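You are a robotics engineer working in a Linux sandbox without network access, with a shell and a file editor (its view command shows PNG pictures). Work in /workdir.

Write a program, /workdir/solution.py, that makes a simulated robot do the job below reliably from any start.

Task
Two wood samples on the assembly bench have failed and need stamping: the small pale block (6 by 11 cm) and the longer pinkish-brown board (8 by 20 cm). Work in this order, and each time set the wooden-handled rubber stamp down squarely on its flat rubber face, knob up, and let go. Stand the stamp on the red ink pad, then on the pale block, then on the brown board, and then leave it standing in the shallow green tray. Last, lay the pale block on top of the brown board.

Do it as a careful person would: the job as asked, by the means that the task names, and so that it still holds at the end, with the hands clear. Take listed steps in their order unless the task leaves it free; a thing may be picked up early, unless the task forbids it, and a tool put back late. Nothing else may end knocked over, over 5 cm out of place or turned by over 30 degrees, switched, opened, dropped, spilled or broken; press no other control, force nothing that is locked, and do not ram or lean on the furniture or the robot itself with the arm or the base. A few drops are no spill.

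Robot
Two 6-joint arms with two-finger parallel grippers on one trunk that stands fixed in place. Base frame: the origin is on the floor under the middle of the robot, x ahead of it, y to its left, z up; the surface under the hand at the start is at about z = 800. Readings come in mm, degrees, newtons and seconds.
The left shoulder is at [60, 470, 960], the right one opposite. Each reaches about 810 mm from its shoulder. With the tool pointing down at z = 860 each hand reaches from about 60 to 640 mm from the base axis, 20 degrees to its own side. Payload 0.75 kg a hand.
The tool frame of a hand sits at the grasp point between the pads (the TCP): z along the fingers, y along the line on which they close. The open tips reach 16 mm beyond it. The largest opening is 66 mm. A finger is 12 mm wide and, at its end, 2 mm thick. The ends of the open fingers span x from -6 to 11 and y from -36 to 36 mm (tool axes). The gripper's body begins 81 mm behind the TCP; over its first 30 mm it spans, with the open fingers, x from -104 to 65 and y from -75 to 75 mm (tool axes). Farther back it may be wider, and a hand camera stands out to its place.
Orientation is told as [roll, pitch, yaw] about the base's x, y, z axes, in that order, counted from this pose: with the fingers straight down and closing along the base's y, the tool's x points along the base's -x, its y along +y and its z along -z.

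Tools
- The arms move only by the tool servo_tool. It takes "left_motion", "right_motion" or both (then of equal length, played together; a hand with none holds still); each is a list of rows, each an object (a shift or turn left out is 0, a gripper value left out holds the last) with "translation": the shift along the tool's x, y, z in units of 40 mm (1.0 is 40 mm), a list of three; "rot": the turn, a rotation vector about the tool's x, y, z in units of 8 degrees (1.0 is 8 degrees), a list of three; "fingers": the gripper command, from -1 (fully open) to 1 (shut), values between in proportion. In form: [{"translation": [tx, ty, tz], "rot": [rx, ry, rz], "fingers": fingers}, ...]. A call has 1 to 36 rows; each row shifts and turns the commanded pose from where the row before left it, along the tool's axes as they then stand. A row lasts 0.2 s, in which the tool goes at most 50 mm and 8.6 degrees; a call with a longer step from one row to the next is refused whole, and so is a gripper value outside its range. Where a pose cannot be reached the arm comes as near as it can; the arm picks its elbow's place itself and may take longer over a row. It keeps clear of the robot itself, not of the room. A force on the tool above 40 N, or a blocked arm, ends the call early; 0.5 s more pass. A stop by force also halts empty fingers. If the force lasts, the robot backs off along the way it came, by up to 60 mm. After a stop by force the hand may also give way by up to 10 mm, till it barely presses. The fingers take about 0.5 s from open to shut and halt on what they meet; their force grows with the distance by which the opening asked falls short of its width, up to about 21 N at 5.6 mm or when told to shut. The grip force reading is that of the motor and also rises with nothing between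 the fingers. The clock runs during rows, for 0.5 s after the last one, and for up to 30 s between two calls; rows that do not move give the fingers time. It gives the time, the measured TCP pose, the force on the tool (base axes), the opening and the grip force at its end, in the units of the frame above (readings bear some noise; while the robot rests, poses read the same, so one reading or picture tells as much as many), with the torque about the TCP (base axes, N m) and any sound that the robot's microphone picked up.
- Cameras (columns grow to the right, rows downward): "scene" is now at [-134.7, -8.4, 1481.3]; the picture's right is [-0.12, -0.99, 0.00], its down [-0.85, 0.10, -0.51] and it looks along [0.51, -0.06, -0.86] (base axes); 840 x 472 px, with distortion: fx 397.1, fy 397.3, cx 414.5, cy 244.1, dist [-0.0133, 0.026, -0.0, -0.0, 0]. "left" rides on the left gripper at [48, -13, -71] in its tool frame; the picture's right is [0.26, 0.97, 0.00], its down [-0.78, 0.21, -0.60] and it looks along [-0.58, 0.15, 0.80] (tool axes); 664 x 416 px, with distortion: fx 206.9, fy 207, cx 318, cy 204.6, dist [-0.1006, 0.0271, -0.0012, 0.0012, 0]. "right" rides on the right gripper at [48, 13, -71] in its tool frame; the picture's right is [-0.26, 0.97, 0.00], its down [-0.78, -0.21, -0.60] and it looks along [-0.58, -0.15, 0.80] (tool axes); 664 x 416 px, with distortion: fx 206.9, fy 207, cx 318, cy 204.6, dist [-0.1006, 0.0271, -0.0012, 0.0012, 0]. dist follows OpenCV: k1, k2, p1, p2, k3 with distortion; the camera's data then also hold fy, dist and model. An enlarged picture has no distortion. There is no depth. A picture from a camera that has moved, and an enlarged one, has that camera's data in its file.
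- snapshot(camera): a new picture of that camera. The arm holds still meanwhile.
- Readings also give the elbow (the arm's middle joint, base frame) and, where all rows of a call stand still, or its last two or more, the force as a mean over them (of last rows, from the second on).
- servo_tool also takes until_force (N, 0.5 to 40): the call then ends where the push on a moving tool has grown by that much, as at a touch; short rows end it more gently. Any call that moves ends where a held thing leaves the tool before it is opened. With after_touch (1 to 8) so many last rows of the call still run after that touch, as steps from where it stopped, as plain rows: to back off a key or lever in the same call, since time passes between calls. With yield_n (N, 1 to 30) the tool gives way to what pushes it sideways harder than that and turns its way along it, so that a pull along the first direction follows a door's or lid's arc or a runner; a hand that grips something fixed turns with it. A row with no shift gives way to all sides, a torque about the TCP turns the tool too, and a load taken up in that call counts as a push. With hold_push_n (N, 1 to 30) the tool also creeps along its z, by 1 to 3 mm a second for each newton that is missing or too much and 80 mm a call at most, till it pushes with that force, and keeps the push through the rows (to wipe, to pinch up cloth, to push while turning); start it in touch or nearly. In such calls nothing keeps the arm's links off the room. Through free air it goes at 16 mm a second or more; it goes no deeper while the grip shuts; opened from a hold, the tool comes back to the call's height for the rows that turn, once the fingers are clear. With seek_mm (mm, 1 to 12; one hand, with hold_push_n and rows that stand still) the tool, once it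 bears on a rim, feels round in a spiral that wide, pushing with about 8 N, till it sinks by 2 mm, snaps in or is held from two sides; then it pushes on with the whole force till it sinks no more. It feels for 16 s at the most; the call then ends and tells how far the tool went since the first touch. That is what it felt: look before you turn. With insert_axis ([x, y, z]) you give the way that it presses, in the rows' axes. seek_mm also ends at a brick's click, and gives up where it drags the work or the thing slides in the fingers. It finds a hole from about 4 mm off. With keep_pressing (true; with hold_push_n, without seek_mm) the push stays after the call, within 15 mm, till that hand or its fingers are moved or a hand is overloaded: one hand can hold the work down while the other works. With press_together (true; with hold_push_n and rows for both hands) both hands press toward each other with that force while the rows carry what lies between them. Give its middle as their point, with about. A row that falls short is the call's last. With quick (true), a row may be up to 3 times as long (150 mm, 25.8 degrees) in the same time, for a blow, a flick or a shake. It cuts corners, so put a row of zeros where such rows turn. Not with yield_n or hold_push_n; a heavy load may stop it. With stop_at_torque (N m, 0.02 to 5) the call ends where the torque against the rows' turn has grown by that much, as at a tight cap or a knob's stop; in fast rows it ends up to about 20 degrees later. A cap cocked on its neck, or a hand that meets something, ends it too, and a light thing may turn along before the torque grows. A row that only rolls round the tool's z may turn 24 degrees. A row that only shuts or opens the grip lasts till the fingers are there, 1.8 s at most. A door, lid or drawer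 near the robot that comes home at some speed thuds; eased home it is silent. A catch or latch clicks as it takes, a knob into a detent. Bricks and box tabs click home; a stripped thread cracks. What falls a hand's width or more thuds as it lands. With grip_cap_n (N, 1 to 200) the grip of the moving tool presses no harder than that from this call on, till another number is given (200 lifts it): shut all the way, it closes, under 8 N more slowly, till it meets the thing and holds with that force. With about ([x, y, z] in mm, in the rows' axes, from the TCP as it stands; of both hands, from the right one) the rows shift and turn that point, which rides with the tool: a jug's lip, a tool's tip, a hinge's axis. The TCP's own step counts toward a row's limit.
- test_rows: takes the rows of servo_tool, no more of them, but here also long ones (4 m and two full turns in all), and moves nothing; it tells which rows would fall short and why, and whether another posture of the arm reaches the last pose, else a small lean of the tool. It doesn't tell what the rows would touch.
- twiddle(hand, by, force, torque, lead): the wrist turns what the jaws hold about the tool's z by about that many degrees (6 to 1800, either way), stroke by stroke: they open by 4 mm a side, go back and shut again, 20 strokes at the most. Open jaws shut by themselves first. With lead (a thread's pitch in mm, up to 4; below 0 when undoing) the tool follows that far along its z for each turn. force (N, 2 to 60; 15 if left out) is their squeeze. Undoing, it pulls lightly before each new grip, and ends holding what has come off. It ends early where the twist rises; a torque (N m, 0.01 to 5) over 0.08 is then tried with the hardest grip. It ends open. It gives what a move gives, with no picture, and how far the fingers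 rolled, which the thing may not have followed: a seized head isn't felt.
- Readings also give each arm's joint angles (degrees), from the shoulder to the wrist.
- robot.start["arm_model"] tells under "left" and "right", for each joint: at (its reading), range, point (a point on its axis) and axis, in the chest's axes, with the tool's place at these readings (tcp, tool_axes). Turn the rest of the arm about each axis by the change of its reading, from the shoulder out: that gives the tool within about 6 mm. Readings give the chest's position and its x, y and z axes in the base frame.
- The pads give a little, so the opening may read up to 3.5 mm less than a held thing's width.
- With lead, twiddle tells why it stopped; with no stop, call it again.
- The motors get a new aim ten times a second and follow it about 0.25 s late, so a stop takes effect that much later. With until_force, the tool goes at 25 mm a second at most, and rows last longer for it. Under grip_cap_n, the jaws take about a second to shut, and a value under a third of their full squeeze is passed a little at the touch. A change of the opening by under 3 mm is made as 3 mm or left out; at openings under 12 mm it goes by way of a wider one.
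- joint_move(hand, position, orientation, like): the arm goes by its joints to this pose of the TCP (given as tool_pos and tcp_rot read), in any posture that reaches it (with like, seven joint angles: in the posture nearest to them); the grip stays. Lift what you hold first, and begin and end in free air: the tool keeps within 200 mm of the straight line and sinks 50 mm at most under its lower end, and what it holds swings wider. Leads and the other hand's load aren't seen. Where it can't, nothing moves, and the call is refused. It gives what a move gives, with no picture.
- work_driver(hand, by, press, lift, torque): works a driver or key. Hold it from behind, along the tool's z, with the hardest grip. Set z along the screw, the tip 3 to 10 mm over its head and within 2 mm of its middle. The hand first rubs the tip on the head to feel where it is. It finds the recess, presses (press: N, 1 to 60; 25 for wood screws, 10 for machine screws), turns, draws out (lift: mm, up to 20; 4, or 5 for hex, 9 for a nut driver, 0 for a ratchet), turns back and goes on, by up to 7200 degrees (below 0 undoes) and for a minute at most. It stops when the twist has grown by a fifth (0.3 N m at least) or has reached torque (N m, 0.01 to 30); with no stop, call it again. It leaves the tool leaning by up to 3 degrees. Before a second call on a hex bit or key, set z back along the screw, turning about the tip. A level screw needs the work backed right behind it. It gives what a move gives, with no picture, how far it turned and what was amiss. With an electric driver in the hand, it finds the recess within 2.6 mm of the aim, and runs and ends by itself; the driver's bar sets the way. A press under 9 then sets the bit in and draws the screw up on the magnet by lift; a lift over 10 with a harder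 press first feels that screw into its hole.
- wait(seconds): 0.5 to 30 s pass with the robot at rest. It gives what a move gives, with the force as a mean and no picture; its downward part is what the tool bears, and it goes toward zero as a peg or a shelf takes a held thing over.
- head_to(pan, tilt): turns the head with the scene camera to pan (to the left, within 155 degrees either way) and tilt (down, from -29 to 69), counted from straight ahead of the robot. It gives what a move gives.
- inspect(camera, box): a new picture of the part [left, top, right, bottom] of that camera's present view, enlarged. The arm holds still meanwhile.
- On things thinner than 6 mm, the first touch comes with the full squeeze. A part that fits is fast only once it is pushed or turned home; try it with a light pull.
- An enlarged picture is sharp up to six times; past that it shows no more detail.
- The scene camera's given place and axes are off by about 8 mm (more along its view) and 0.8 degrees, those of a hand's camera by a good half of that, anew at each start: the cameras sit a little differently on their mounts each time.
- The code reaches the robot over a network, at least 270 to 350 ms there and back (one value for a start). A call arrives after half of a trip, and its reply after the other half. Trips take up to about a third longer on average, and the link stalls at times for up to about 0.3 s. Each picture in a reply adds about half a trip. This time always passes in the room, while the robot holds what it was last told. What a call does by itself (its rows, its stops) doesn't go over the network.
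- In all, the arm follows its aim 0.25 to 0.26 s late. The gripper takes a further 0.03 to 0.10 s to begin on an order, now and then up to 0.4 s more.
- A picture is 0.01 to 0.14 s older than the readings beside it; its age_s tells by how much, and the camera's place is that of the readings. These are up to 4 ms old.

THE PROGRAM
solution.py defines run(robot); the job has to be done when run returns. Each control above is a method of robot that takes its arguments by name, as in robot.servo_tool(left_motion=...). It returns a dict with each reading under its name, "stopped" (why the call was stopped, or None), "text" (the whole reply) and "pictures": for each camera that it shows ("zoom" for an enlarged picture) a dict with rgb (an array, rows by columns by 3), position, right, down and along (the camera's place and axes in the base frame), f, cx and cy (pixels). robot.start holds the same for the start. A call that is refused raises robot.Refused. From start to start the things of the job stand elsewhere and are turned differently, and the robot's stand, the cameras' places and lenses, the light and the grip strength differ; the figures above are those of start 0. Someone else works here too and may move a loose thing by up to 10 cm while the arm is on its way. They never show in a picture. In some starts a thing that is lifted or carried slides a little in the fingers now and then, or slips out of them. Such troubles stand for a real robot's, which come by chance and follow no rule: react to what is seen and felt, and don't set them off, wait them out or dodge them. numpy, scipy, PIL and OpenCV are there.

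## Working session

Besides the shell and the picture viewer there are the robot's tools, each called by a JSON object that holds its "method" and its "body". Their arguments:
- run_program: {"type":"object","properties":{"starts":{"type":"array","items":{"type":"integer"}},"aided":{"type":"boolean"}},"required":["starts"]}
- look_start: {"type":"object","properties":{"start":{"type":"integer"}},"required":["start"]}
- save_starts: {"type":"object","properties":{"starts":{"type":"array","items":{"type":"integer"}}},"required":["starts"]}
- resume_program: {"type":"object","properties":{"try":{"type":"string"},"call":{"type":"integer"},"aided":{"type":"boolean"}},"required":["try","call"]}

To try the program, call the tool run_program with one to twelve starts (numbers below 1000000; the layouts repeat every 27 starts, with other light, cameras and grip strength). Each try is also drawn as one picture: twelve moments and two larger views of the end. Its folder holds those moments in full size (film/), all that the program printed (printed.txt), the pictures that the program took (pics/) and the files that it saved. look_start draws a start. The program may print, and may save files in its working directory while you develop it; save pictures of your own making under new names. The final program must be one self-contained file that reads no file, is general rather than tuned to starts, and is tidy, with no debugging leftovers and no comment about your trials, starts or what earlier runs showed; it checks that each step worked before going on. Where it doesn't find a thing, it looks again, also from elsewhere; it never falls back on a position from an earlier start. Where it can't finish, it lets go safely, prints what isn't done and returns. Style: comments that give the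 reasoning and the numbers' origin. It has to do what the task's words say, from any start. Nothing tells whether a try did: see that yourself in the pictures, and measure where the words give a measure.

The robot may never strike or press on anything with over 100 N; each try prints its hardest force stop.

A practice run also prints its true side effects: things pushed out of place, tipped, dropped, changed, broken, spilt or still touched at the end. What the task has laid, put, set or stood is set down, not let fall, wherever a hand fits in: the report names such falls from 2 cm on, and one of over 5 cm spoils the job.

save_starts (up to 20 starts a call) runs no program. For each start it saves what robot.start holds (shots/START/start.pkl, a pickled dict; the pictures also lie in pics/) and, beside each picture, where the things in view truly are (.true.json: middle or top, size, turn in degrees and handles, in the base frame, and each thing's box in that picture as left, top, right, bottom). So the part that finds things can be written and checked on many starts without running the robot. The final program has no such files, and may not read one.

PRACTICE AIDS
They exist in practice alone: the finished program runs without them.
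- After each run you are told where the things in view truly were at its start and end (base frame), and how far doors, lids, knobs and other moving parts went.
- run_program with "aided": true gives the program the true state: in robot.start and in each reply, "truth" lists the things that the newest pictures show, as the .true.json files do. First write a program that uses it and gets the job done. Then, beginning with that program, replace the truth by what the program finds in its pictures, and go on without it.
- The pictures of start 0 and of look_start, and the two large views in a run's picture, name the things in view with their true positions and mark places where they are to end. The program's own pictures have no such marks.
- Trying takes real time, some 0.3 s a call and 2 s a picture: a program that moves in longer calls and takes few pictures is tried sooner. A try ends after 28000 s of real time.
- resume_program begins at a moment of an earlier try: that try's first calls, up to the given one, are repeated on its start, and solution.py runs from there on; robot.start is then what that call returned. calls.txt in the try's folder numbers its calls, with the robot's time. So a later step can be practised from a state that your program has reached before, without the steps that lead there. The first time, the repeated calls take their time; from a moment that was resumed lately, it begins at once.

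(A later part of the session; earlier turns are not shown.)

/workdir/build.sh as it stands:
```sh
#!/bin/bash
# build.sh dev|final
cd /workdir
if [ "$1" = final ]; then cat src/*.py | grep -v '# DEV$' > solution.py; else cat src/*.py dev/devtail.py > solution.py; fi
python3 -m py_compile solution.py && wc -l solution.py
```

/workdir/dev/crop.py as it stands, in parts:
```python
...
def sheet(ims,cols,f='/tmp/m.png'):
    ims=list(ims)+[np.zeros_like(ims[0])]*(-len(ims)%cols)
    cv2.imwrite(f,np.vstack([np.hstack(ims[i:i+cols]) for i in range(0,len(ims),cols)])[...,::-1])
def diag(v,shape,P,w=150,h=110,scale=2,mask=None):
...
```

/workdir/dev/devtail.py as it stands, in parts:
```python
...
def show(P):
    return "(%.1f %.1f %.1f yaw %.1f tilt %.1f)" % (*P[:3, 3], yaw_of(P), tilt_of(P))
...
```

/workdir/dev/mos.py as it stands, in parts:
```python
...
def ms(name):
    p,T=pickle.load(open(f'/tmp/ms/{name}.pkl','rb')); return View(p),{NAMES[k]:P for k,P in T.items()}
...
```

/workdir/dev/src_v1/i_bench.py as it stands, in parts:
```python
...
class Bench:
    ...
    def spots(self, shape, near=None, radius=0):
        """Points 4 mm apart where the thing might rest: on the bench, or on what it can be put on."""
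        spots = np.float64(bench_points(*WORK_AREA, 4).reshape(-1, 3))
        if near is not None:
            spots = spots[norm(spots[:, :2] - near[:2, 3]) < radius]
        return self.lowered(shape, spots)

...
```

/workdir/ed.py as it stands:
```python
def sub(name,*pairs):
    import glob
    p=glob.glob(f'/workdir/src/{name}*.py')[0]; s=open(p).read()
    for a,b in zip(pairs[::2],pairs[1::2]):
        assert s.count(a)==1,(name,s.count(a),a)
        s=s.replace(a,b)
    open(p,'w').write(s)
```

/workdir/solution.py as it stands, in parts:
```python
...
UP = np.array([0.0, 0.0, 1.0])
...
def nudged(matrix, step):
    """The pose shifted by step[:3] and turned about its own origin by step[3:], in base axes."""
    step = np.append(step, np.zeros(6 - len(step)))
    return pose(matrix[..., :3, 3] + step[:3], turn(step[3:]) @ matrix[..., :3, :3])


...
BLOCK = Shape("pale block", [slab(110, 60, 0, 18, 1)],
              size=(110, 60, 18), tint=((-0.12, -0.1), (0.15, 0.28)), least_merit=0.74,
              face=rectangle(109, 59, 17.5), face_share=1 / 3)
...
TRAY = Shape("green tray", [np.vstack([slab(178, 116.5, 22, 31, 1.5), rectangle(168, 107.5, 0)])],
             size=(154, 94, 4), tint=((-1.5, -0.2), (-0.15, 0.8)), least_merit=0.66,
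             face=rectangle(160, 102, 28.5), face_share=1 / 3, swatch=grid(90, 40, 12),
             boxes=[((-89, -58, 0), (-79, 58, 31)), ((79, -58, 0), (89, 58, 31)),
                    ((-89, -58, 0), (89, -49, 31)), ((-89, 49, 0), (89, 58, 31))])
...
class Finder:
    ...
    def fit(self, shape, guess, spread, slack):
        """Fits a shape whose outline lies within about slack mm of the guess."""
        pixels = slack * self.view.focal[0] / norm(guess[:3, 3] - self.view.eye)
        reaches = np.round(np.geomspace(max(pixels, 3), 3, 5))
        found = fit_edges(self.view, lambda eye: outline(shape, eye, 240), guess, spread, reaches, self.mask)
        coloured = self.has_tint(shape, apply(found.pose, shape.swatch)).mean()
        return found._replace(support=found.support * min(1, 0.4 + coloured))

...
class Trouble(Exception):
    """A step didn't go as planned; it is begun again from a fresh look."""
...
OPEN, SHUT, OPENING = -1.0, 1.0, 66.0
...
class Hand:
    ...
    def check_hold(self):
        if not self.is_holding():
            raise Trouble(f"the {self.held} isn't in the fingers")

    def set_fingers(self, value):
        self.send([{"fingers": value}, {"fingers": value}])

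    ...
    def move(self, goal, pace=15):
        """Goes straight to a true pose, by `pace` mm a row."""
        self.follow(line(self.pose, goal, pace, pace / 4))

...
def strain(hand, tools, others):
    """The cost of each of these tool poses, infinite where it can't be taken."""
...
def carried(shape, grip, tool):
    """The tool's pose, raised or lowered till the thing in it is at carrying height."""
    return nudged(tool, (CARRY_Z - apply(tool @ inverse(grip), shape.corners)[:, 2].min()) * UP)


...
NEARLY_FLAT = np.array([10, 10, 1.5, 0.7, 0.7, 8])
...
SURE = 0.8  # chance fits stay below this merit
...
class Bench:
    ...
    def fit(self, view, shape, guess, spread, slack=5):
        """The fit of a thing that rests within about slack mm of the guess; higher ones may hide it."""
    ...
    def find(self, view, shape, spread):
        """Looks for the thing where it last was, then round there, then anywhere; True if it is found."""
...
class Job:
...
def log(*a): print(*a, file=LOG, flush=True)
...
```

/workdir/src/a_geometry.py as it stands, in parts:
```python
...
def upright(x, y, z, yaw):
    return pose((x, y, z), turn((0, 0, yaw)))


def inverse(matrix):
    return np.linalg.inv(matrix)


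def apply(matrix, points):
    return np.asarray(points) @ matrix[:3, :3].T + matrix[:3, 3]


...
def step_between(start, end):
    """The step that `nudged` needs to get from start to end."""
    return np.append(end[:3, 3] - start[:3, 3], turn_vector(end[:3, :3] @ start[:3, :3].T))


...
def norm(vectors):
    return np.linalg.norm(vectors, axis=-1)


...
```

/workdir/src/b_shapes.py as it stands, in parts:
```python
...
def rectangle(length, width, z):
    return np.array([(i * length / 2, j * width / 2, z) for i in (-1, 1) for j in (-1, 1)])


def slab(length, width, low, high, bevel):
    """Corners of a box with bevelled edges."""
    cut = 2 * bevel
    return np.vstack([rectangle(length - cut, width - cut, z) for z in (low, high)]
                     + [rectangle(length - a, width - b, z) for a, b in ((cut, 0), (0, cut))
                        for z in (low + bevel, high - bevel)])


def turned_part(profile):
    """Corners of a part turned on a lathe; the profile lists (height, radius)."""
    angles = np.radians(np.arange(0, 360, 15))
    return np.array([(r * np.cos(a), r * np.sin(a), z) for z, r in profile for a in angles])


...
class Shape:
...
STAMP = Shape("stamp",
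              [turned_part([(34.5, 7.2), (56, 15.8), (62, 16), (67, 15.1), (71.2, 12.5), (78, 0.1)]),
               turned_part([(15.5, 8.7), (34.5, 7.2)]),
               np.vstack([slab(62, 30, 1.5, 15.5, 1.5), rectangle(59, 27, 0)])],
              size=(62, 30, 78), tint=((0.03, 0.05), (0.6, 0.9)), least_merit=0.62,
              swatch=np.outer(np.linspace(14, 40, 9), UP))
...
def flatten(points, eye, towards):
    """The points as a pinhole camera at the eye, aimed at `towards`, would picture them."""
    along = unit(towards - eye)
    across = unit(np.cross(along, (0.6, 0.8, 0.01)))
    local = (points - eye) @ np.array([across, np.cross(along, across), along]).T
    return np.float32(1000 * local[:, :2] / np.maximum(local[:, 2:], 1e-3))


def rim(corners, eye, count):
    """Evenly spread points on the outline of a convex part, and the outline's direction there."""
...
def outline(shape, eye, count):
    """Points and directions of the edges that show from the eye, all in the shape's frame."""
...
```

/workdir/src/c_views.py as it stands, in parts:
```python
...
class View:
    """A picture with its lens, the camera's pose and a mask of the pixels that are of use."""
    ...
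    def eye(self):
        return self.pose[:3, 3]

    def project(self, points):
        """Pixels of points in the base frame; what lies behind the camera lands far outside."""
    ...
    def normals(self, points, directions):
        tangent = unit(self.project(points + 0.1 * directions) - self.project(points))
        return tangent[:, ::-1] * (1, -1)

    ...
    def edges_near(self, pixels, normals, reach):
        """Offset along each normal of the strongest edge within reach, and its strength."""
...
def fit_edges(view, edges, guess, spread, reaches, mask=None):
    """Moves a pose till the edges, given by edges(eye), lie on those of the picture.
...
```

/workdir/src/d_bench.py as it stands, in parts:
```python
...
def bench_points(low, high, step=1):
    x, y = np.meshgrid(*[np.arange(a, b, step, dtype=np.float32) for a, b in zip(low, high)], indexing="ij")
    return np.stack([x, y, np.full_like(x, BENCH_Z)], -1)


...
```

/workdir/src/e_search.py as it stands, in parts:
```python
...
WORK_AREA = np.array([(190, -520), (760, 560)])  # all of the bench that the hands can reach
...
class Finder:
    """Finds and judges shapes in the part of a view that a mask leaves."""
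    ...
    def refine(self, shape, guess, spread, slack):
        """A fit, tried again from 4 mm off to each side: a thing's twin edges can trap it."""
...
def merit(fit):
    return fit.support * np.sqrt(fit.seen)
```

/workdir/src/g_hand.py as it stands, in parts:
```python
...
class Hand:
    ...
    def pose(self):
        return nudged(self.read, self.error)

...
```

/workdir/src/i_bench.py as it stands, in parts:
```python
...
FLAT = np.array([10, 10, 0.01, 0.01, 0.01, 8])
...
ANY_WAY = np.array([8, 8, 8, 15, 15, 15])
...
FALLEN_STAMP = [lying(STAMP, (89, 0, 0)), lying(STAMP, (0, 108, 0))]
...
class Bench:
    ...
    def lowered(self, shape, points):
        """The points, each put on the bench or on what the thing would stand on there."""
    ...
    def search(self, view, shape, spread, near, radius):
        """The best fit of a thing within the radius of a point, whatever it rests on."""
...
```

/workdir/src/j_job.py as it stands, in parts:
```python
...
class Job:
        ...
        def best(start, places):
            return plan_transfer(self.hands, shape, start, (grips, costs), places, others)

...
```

View /tmp/m.png

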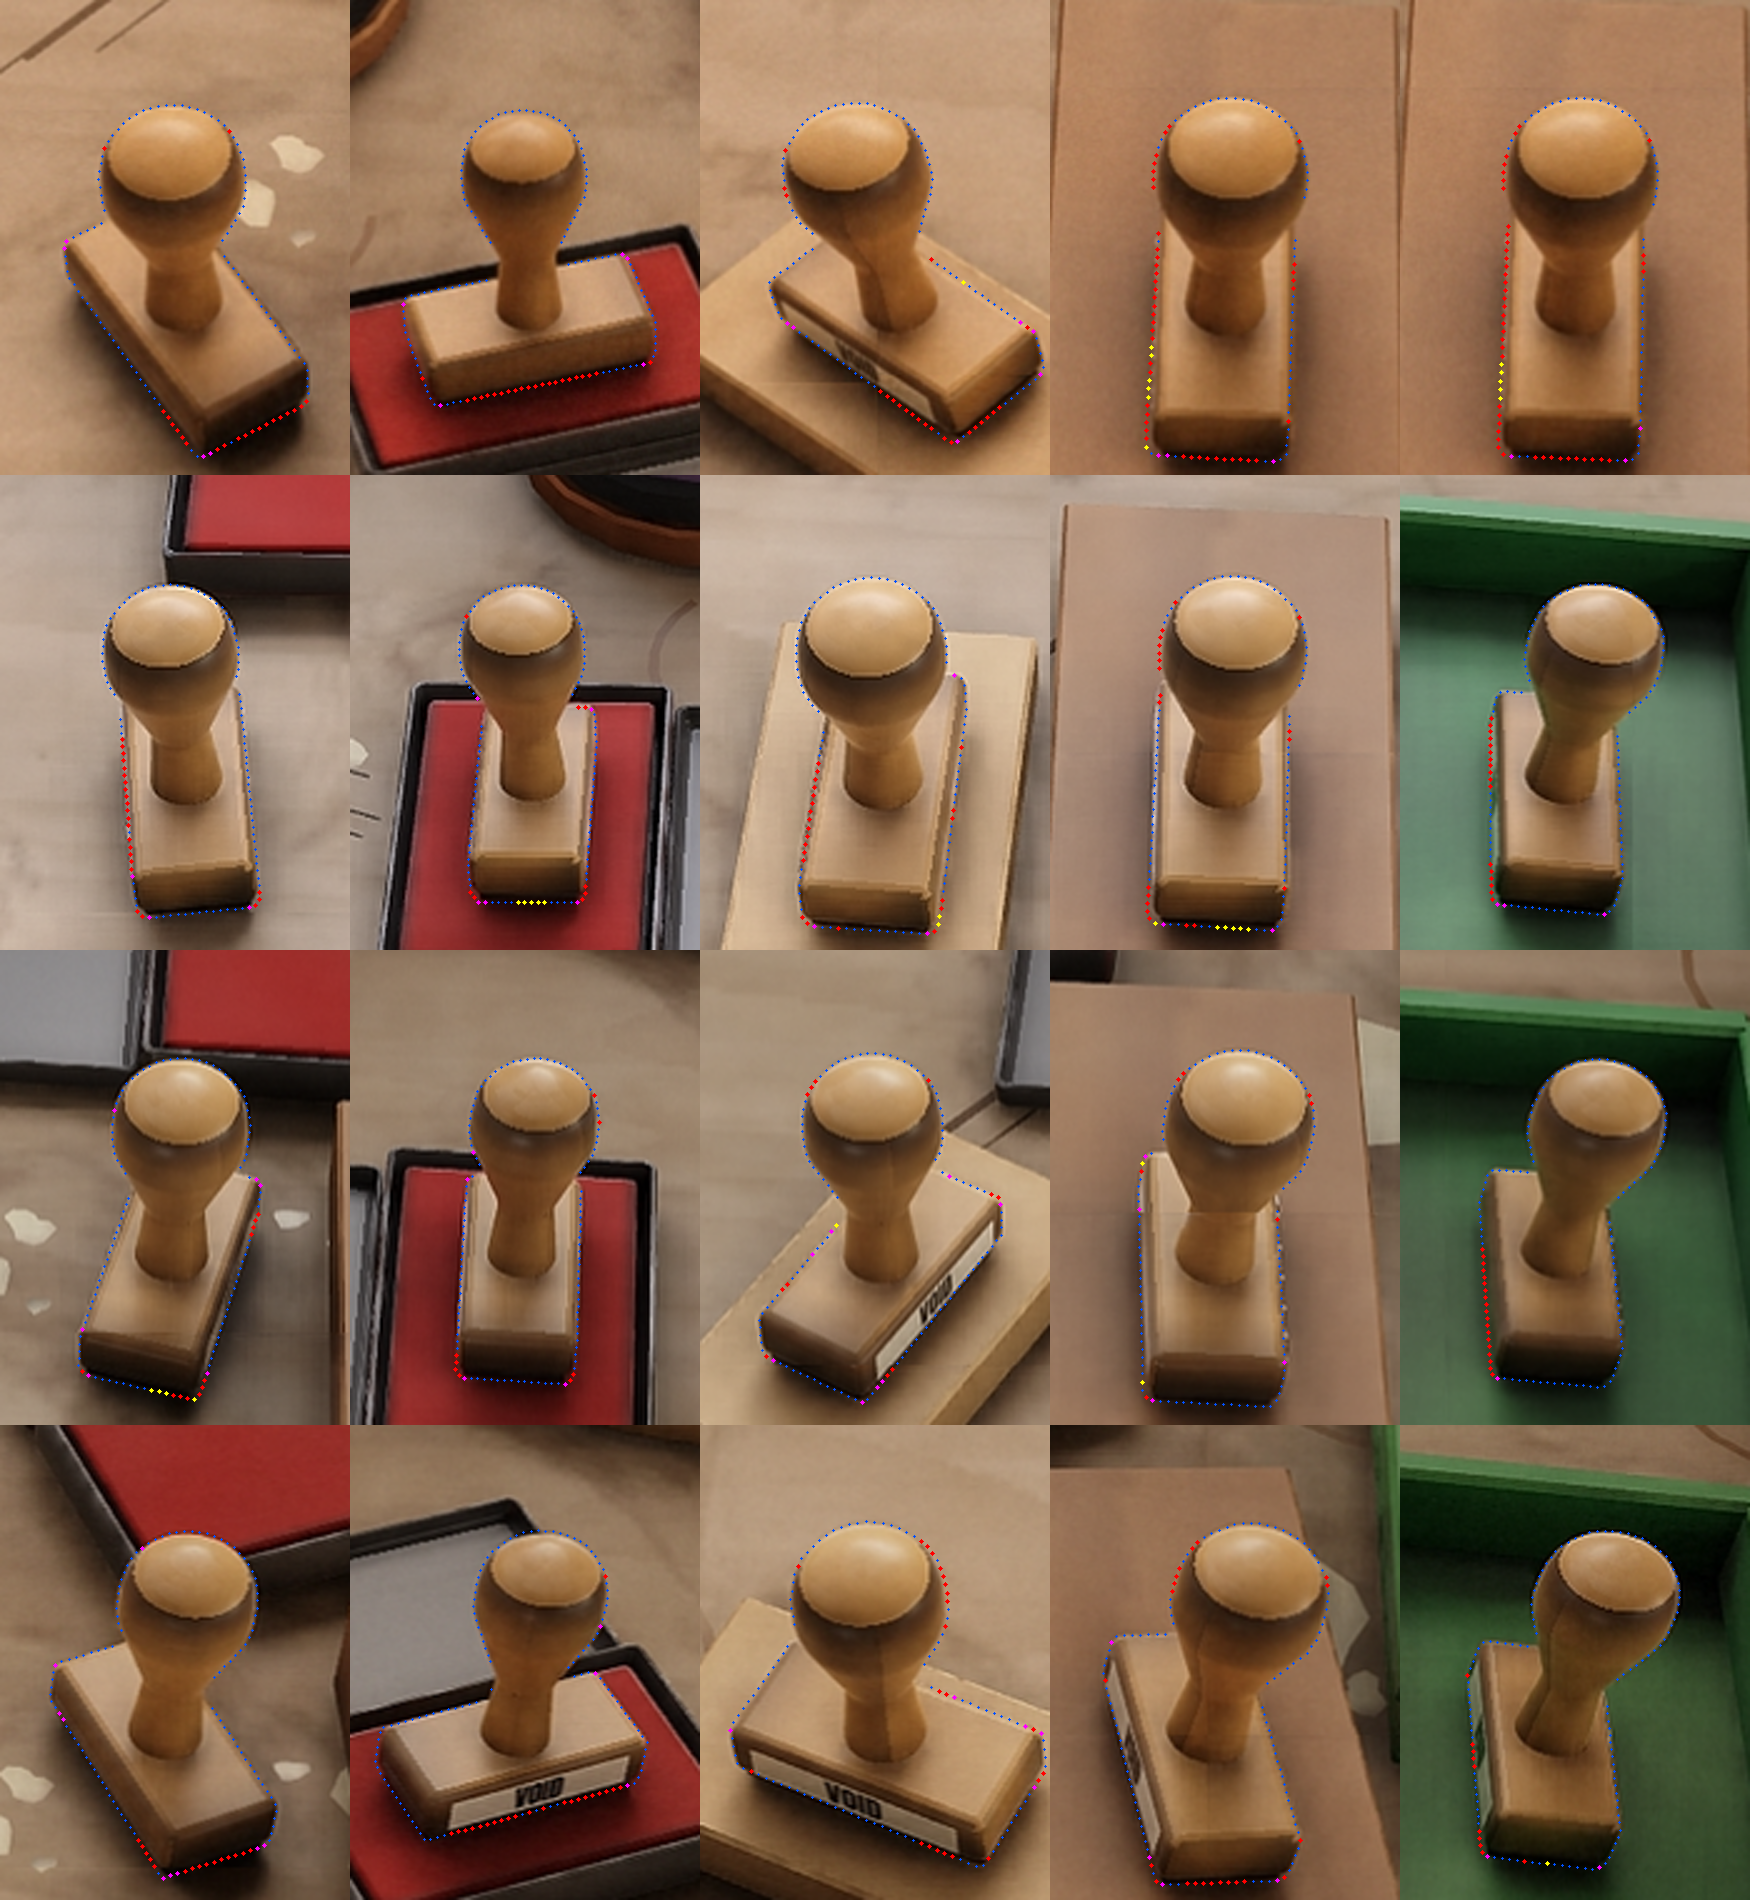

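```bash
cd /workdir && cat ed.py && python3 - <<'EOF'
from ed import sub
sub('b_','''              [turned_part([(34.5, 7.2), (56, 15.8), (62, 16), (67, 15.1), (71.2, 12.5), (78, 0.1)]),
               turned_part([(15.5, 8.7), (34.5, 7.2)]),
               np.vstack([slab(62, 30, 1.5, 15.5, 1.5), rectangle(59, 27, 0)])],
''','''              [turned_part([(71.2, 12.5), (78, 0.1)]),
               turned_part([(34.5, 7.2), (56, 15.8), (62, 16), (67, 15.1), (71.2, 12.5)]),
               turned_part([(15.5, 8.7), (34.5, 7.2)]),
               rectangle(60.5, 28.5, 15),
               np.vstack([slab(62, 30, 1.5, 15.5, 1.5), rectangle(59, 27, 0)])],
''','''    for index in np.flatnonzero(counts):
        points, directions = rim(shape.parts[index], eye, counts[index])
        free = np.array([all(cv2.pointPolygonTest(hull, tuple(map(float, spot)), True) < -2
                             for other, hull in enumerate(hulls) if other != index)
                         for spot in flatten(points, eye, middle)])
''','''    # The parts are stacked along z, so each can be hidden only by those nearer the eye's own height.
    depths = [abs(part[:, 2].mean() - eye[2]) for part in shape.parts]
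    for index in np.flatnonzero(counts):
        points, directions = rim(shape.parts[index], eye, counts[index])
        free = np.array([all(cv2.pointPolygonTest(hull, tuple(map(float, spot)), True) < -1
                             for hull, depth in zip(hulls, depths) if depth < depths[index])
                         for spot in flatten(points, eye, middle)])
''')
EOF
cat > /tmp/t.py <<'EOF'
exec(open('/workdir/dev/mos.py').read())
ims=[]
for s in (106,107,127,128):
  for n in range(5):
    v,T=ms(f'{s}_{n}')
    if s==106 and n>=3: T[STAMP]=upright(357,-1,830,0)
    f=Finder(v,v.clear).refine(STAMP,T[STAMP],FLAT,5); print(s,n,show(f.pose),round(f.support,2))
    ims.append(diag(v,STAMP,f.pose,70,95,2.5))
sheet(ims,5)
EOF
python3 /tmp/t.py; grep -h -A12 'rubber stamp' shots/0/pics/*scene*.true.json | head -30
```

```text
def sub(name,*pairs):
    import glob
    p=glob.glob(f'/workdir/src/{name}*.py')[0]; s=open(p).read()
    for a,b in zip(pairs[::2],pairs[1::2]):
        assert s.count(a)==1,(name,s.count(a),a)
        s=s.replace(a,b)
    open(p,'w').write(s)
106 0 (380.6 91.3 800.0 yaw 36.2 tilt 0.0) 0.85
106 1 (619.9 82.3 814.0 yaw 110.0 tilt 0.0) 0.79
106 2 (433.0 275.3 818.0 yaw -126.4 tilt 0.0) 0.82
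106 3 (357.2 -1.6 830.0 yaw 1.0 tilt 0.0) 0.86
106 4 (357.2 -1.6 830.0 yaw 1.1 tilt 0.0) 0.86
107 0 (480.6 134.0 800.0 yaw 9.6 tilt 0.0) 0.87
107 1 (612.7 113.7 814.0 yaw 1.5 tilt 0.0) 0.81
107 2 (357.7 85.0 818.0 yaw -2.0 tilt 0.0) 0.87
107 3 (414.0 -28.1 830.0 yaw -0.3 tilt 0.0) 0.87
107 4 (528.3 -185.7 804.0 yaw -4.1 tilt 0.0) 0.78
127 0 (463.8 -17.8 800.0 yaw 166.7 tilt 0.0) 0.82
127 1 (584.2 -48.0 814.0 yaw 178.1 tilt 0.0) 0.84
127 2 (452.9 83.3 818.0 yaw 152.8 tilt 0.0) 0.8
127 3 (406.3 -97.2 830.0 yaw 179.1 tilt 0.0) 0.76
127 4 (554.8 -235.9 804.0 yaw 176.4 tilt 0.0) 0.81
128 0 (476.9 -96.8 800.0 yaw 24.8 tilt 0.0) 0.86
128 1 (581.4 -131.2 814.0 yaw -65.0 tilt 0.0) 0.84
128 2 (340.2 108.0 818.0 yaw -115.3 tilt 0.0) 0.82
128 3 (415.4 -187.0 830.0 yaw -174.0 tilt 0.0) 0.84
128 4 (528.3 -304.8 804.0 yaw 174.0 tilt 0.0) 0.83
{"time_s": 0.0, "things": [{"name": "rubber stamp", "centre": [442.0, -92.0, 839.0], "size": [62.0, 32.0, 78.0], "yaw": 95.0, "tilt": 0, "foot_top_z": [800.0, 878.0], "handles": [[442.0, -92.0, 861.0]], "box": [404, 147, 434, 180]}, {"name": "ink pad", "top": [581.0, -81.0, 814.0], "size": [96.0, 58.0], "yaw": 2.0}, {"name": "ash test piece", "centre": [333.0, 106.0, 809.0], "size": [110.0, 60.0, 18.0], "yaw": -125.0, "tilt": 0, "foot_top_z": [800.0, 818.0], "box": [298, 197, 360, 243]}, {"name": "walnut sample board", "centre": [293.0, -185.0, 815.0], "size": [200.0, 80.0, 30.0], "yaw": -90.0, "tilt": 0, "foot_top_z": [800.0, 830.0], "box": [421, 199, 527, 247]}, {"name": "kit tray", "top": [494.0, -225.0, 804.0], "size": [154.0, 94.0], "yaw": 91.0}, {"name": "ink pad", "centre": [580.0, -45.0, 808.0], "size": [110.0, 144.0, 16.0], "yaw": 2.0, "tilt": 0, "foot_top_z": [800.0, 816.0], "box": [361, 109, 426, 151]}, {"name": "kit tray", "centre": [494.0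, -225.0, 815.0], "size": [170.0, 110.0, 30.0], "yaw": 91.0, "tilt": 0, "foot_top_z": [800.0, 830.0], "box": [432, 123, 519, 174]}, {"name": "moisture meter power button", "centre": [570.0, 348.0, 836.0], "handles": [[570.0, 348.0, 842.0]], "moves": "slides", "axis": [0.0, 0.0, -1.0], "now": -0.0, "shut_open": [0.0, 5.0], "box": [215, 131, 223, 139]}, {"name": "moisture meter", "centre": [570.0, 370.0, 814.0], "size": [50.0, 134.0, 28.0], "yaw": 0.0, "tilt": 0, "foot_top_z": [800.0, 828.0], "box": [181, 129, 244, 155]}, {"name": "palm sander run button", "centre": [738.0, 90.0, 900.0], "handles": [[732.0, 90.0, 900.0]], "moves": "slides", "axis": [1.0, 0.0, 0.0], "now": -0.0, "shut_open": [0.0, 5.0], "box": [325, 52, 333, 61]}, {"name": "sander battery", "centre": [780.0, 90.0, 934.0], "size": [42.0, 36.0, 46.0], "yaw": -90.0, "tilt": 0, "foot_top_z": [911.0, 957.0], "box": [316, 18, 337, 45]}, {"name": "stool leg", "centre": [500.0, -470.0, 814.0], "size": [220.0, 29.0, 29.0], "yaw": -90.0, "tilt": 0, "foot_top_z": [800.0, 829.0], "box": [528, 128, 625, 150]}]}
```

View /tmp/m.png

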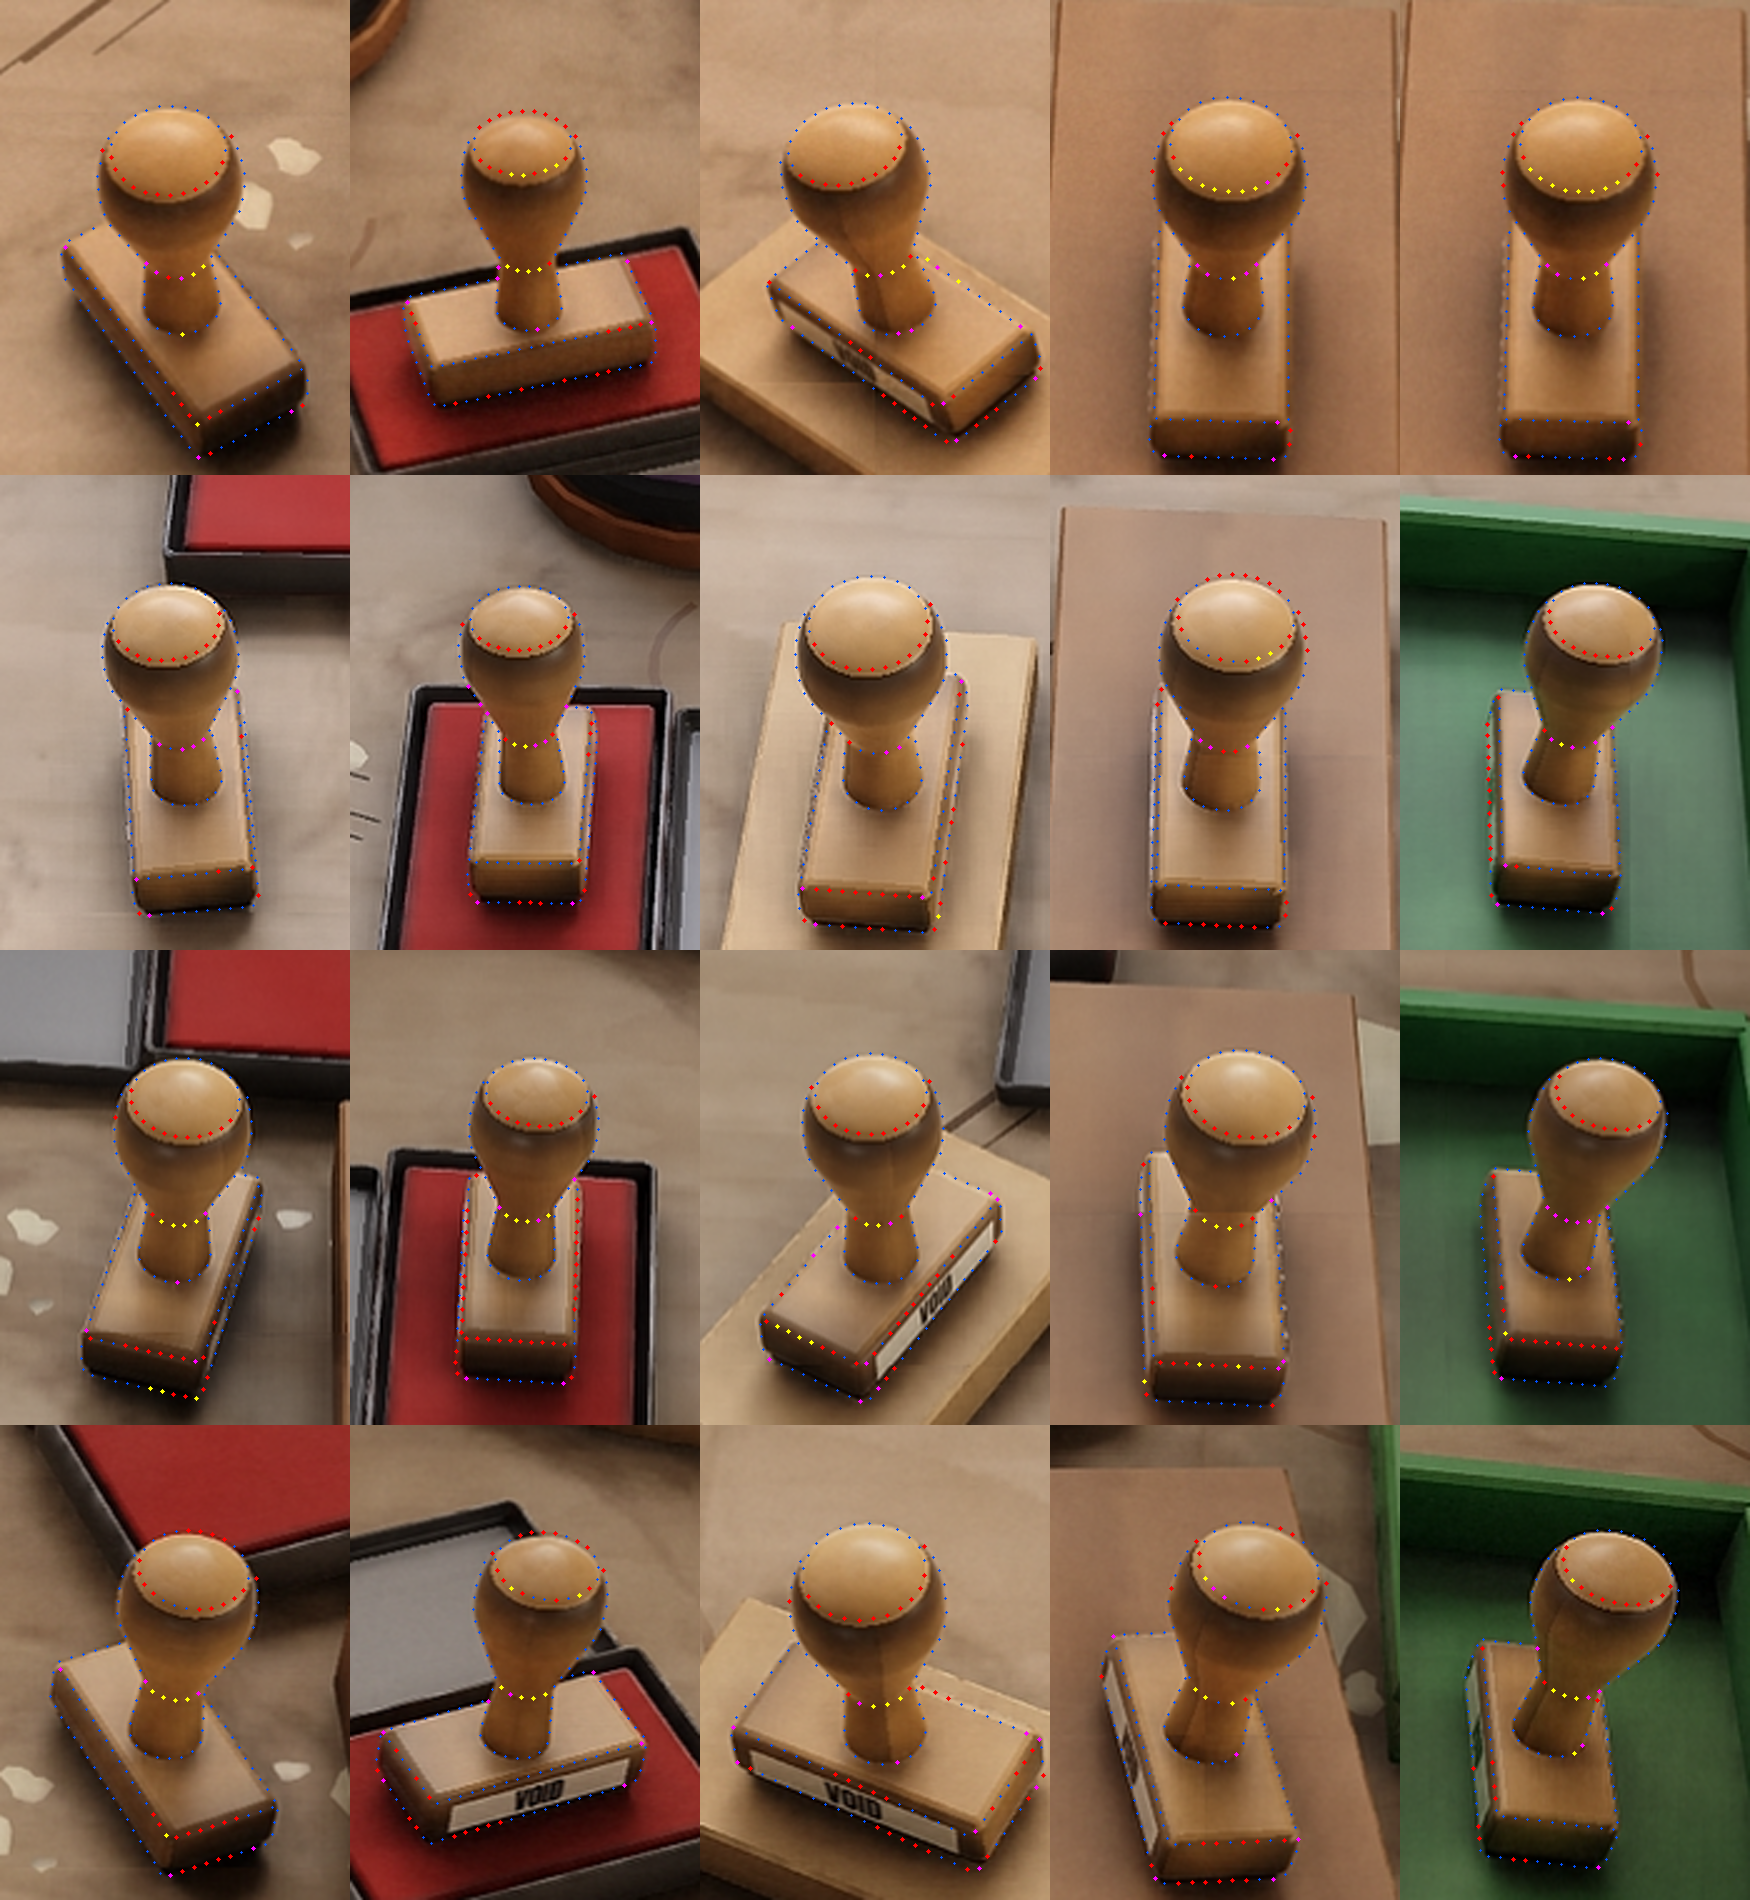

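```bash
cd /workdir && cat > /tmp/t.py <<'EOF'
exec(open('/workdir/dev/mos.py').read())
D=[]
for s in (106,107,127,128):
  for n in range(5):
    v,T=ms(f'{s}_{n}')
    if s==106 and n>=3: T[STAMP]=upright(357,-1,830,0)
    c=np.int32(v.project(T[STAMP][:3,3]+(0,0,40)))-130
    w=View(dict(rgb=v.rgb[c[1]:c[1]+260,c[0]:c[0]+260],position=v.eye,right=v.pose[:3,0],down=v.pose[:3,1],along=v.pose[:3,2],f=1500.,cx=v.centre[0]-c[0],cy=v.centre[1]-c[1]))
    D.append([w,T[STAMP]])
def make(p):
    zr,rr,top,tl,tw,tz,L,W,zb,rk,rn=p
    return Shape('s',[turned_part([(zr,rr),(top-3,rr*.62),(top,0.1)]),turned_part([(34.5,7.2),(56,rk-.2),(62,rk),(66,rk-.9),(zr,rr)]),turned_part([(15.5,rn),(34.5,7.2)]),rectangle(tl,tw,tz),
        np.vstack([slab(L,W,zb,15.5,1.5),rectangle(L-3,W-3,0)])],(62,30,78),STAMP.tint,.6)
def score(p):
    S=make(p); out=[]
    for d in D:
        f=fit_edges(d[0],lambda e:outline(S,e,240),d[1],FLAT,(4,3,3)); P=f.pose; v=d[0]
        pts,dirs=outline(S,apply(inverse(P),v.eye),300); pts=apply(P,pts); px=v.project(pts); n=v.normals(pts,dirs@P[:3,:3].T)
        off,st=v.edges_near(px,n,3); out.append((np.mean(np.exp(-off**2/2/1.2**2)*(st>1.5)),f.support))
    return np.mean(out,0),np.min(out,0)[1]
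p=np.array([69.8,13.2,77,59.5,27.5,15.5,62,30,1.5,16,8.7]); best=score(p); print(best)
for st in (.7,.7,.35):
  for i in range(len(p)):
    for sg in (1,-1):
        q=p.copy(); q[i]+=sg*st; r=score(q)
        if r[0][0]>best[0][0]+.001: p,best=q,r; break
  print(p,best)
EOF
time python3 /tmp/t.py
```

```text
(array([0.82, 0.87]), np.float64(0.7180851063829787))
[69.1 13.2 77.  58.8 27.5 15.5 61.3 29.3  1.5 16.   8.7] (array([0.84, 0.91]), np.float64(0.7848837209302325))
[69.1 13.2 77.  58.8 27.5 15.5 61.3 29.3  1.5 16.   8.7] (array([0.84, 0.91]), np.float64(0.7848837209302325))
[69.45 13.2  77.   58.8  27.85 15.5  61.3  29.3   1.5  15.65  8.7 ] (array([0.85, 0.91]), np.float64(0.8392857142857143))
real	0m20.459s
user	0m20.547s
sys	0m0.164s
```

```bash
cd /workdir && python3 - <<'EOF'
from ed import sub
sub('b_','''              [turned_part([(71.2, 12.5), (78, 0.1)]),
               turned_part([(34.5, 7.2), (56, 15.8), (62, 16), (67, 15.1), (71.2, 12.5)]),
               turned_part([(15.5, 8.7), (34.5, 7.2)]),
               rectangle(60.5, 28.5, 15),
               np.vstack([slab(62, 30, 1.5, 15.5, 1.5), rectangle(59, 27, 0)])],
''','''              [turned_part([(69.4, 13.2), (74, 8.2), (77.3, 0.1)]),  # the knob's cap
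               turned_part([(34.5, 7.2), (56, 15.6), (62, 15.8), (66, 14.9), (69.4, 13.2)]),  # the knob
               turned_part([(15.5, 8.7), (34.5, 7.2)]),  # the neck
               rectangle(59, 27.7, 15.5),  # the top of the foot
               np.vstack([slab(61.5, 29.4, 1.5, 15.5, 1.5), rectangle(58.5, 26.5, 0)])],  # the foot
''')
EOF
cat > /tmp/t.py <<'EOF'
exec(open('/workdir/dev/mos.py').read())
for s in sys.argv[1:]:
  for n in range(5):
    v,T=ms(f'{s}_{n}')
    if s=='106' and n>=3: T[STAMP]=upright(357,-1,830,0)
    b=Bench(None); b.things=dict(T); last=b.things.pop(STAMP)
    f=Finder(v,v.clear); spots=np.float64(bench_points(*WORK_AREA,4).reshape(-1,3)); near=b.lowered(STAMP,spots[norm(spots-last[:3,3])<130])
    t=time.time(); r=[f.search(STAMP,near,np.eye(4),FLAT)]+[f.search(STAMP,near,rest,ANY_WAY) for rest in FALLEN_STAMP]; t=time.time()-t
    far=b.lowered(STAMP,spots[norm(spots-last[:3,3])>80]); r+=[f.search(STAMP,far,np.eye(4),FLAT)]+[f.search(STAMP,far,rest,ANY_WAY) for rest in FALLEN_STAMP[:1]]
    print(s,n,np.array([merit(x) for x in r]),step_between(last,r[0].pose),'%.1fs'%t,flush=True)
EOF
(python3 /tmp/t.py 106 107 > /tmp/a.txt &  python3 /tmp/t.py 127 128 > /tmp/b.txt; wait); cat /tmp/a.txt /tmp/b.txt
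```

```text
106 0 [0.92 0.35 0.58 0.44 0.44] [-0.32 -0.45 -0.    0.   -0.    1.51] 2.7s
106 1 [0.88 0.48 0.45 0.35 0.47] [-1.43 -0.57 -0.   -0.   -0.    0.61] 2.5s
106 2 [0.9  0.49 0.55 0.46 0.47] [  -0.52   -0.68   -0.     -0.     -0.   -178.35] 2.4s
106 3 [0.95 0.49 0.76 0.39 0.47] [-0.16 -0.59  0.   -0.    0.    1.04] 2.6s
106 4 [0.94 0.46 0.74 0.41 0.53] [-0.19 -0.59  0.   -0.    0.    1.12] 2.7s
107 0 [0.93 0.32 0.8  0.36 0.48] [ 0.12 -0.07  0.    0.    0.    0.06] 2.2s
107 1 [0.89 0.57 0.66 0.43 0.52] [ 0.46 -0.25  0.    0.    0.   -0.51] 2.0s
107 2 [0.95 0.47 0.77 0.22 0.47] [  0.14  -0.07   0.     0.    -0.   179.36] 2.5s
107 3 [0.95 0.46 0.89 0.22 0.48] [   0.2    -0.65   -0.      0.     -0.   -178.59] 2.5s
107 4 [0.85 0.36 0.59 0.25 0.54] [   0.18   -0.42    0.     -0.     -0.   -179.32] 2.6s
127 0 [0.88 0.34 0.67 0.39 0.45] [ 0.58 -0.3   0.   -0.    0.   -0.62] 3.1s
127 1 [0.82 0.51 0.82 0.37 0.44] [   1.04   -0.3     0.     -0.     -0.   -179.07] 2.7s
127 2 [0.92 0.44 0.45 0.34 0.46] [ 0.32 -0.44  0.   -0.    0.   -0.89] 2.2s
127 3 [0.88 0.41 0.69 0.37 0.4 ] [   0.51   -0.69    0.     -0.     -0.   -179.11] 2.9s
127 4 [0.94 0.44 0.51 0.37 0.47] [ 0.99 -0.95 -0.   -0.    0.    0.97] 3.0s
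128 0 [0.92 0.44 0.57 0.36 0.41] [-0.25  0.22 -0.   -0.   -0.    1.16] 2.3s
128 1 [0.91 0.4  0.57 0.38 0.4 ] [  -0.63    0.19   -0.      0.     -0.   -179.72] 2.4s
128 2 [0.9  0.5  0.57 0.35 0.45] [  -0.24    0.46   -0.      0.     -0.   -178.66] 1.8s
128 3 [0.91 0.53 0.45 0.37 0.48] [-0.17  0.12  0.   -0.   -0.    1.03] 2.9s
128 4 [0.89 0.37 0.48 0.32 0.45] [-0.26  0.01  0.   -0.    0.    0.81] 3.0s
```

```bash
cd /workdir && python3 - <<'EOF'
from ed import sub
sub('i_','''        fits = [finder.search(shape, spots, np.eye(4), spread)]
        if shape is STAMP and merit(fits[0]) < SURE:
            fits += [finder.search(shape, spots, rest, ANY_WAY) for rest in FALLEN_STAMP]
        return max(fits, key=merit)
''','''        best = finder.search(shape, spots, np.eye(4), spread)
        if shape is STAMP and merit(best) < SURE:
            fallen = max((finder.search(shape, spots, rest, ANY_WAY) for rest in FALLEN_STAMP), key=merit)
            # Seen end on, a fallen stamp looks much like a standing one, and it is fitted more freely.
            if merit(fallen) > merit(best) + 0.1:
                best = fallen
        return best
''')
sub('g_','''        behind, free_sag = 0, self.sag
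''','''        behind, stalls, free_sag = 0, 0, self.sag
''','''            # 4 mm behind is a push of 4 to 12 N. Short of the goal, a joint may just be sticking.
            if step < 1 or behind > (4 if height < 3 else 10):
                break
''','''            # 4 mm behind is a push of 4 to 12 N. Short of the goal, a joint may just stick for a step.
            if step < 1 or (behind > 4 if height < 3 else behind > 10 and stalls > 1):
                break
''','''            behind = max(0, behind + self.pose[2, 3] - goal[2, 3] - (height - step))
            log(f"   lower {self.pose[2, 3] - goal[2, 3]:.1f} behind {behind:.1f}")  # DEV
            if self.pose[2, 3] - goal[2, 3] < height - step / 2:
                behind, free_sag = 0, self.sag
''','''            lag = self.pose[2, 3] - goal[2, 3] - (height - step)
            log(f"   lower {self.pose[2, 3] - goal[2, 3]:.1f} behind {behind + lag:.1f}")  # DEV
            if lag < step / 2:
                behind, stalls, free_sag = 0, 0, self.sag
            else:
                behind, stalls = behind + lag, stalls + 1
''')
sub('j_','''        if fit.support < 0.65 or fit.seen < 0.4:
            raise Trouble(f"the {shape} isn't where it was")
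''','''        if fit.support < 0.65 or fit.seen < 0.4:
            self.bench.find(view, shape, NEARLY_FLAT)  # a second viewpoint gives the next survey a lead
            raise Trouble(f"the {shape} isn't where it was")
''')
EOF
cat > dev/hook_topple.py <<'EOF'

# test hook: topple the stamp in the first carry, and misjudge where the block and the tray are
_carry, _plan, DONE = Job.carry, Job.plan, set()
def carry(self, hand, place):
    if "topple" not in DONE:
        DONE.add("topple")
        P = hand.pose @ inverse(hand.grip)
        axis = P[:3, 0] if int(abs(self.robot.start["left_tool_pos"][0]) * 10) % 3 else P[:3, 1]
        options = [nudged(hand.pose, np.append([0, 0, 0], a * axis)) for a in (50, -50)]
        goal = min(options, key=lambda t: strain(hand, t[None], {})[0])
        hand.move(nudged(carried(hand.held, hand.grip, goal), -25 * UP), 10)
        hand.set_fingers(OPEN); log("HOOK topple")
        hand.check_hold()
    _carry(self, hand, place)
def plan(self, shape, target, failed):
    if target in (BLOCK, TRAY) and target not in DONE:
        DONE.add(target)
        self.bench.things[target] = nudged(self.bench.things[target], (-45, 60, 0, 0, 0, 14) if target is BLOCK else (-50, -20, 0, 0, 0, -10)); log("HOOK moved", target)
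    return _plan(self, shape, target, failed)
Job.carry, Job.plan = carry, plan
EOF
./build.sh dev && cat dev/hook_topple.py >> solution.py && python3 -m py_compile solution.py
```

```text
1472 solution.py
Traceback (most recent call last):
  File "<stdin>", line 14, in <module>
  File "/workdir/ed.py", line 5, in sub
    assert s.count(a)==1,(name,s.count(a),a)
           ^^^^^^^^^^^^^
AssertionError: ('g_', 2, '        behind, free_sag = 0, self.sag\n')
```

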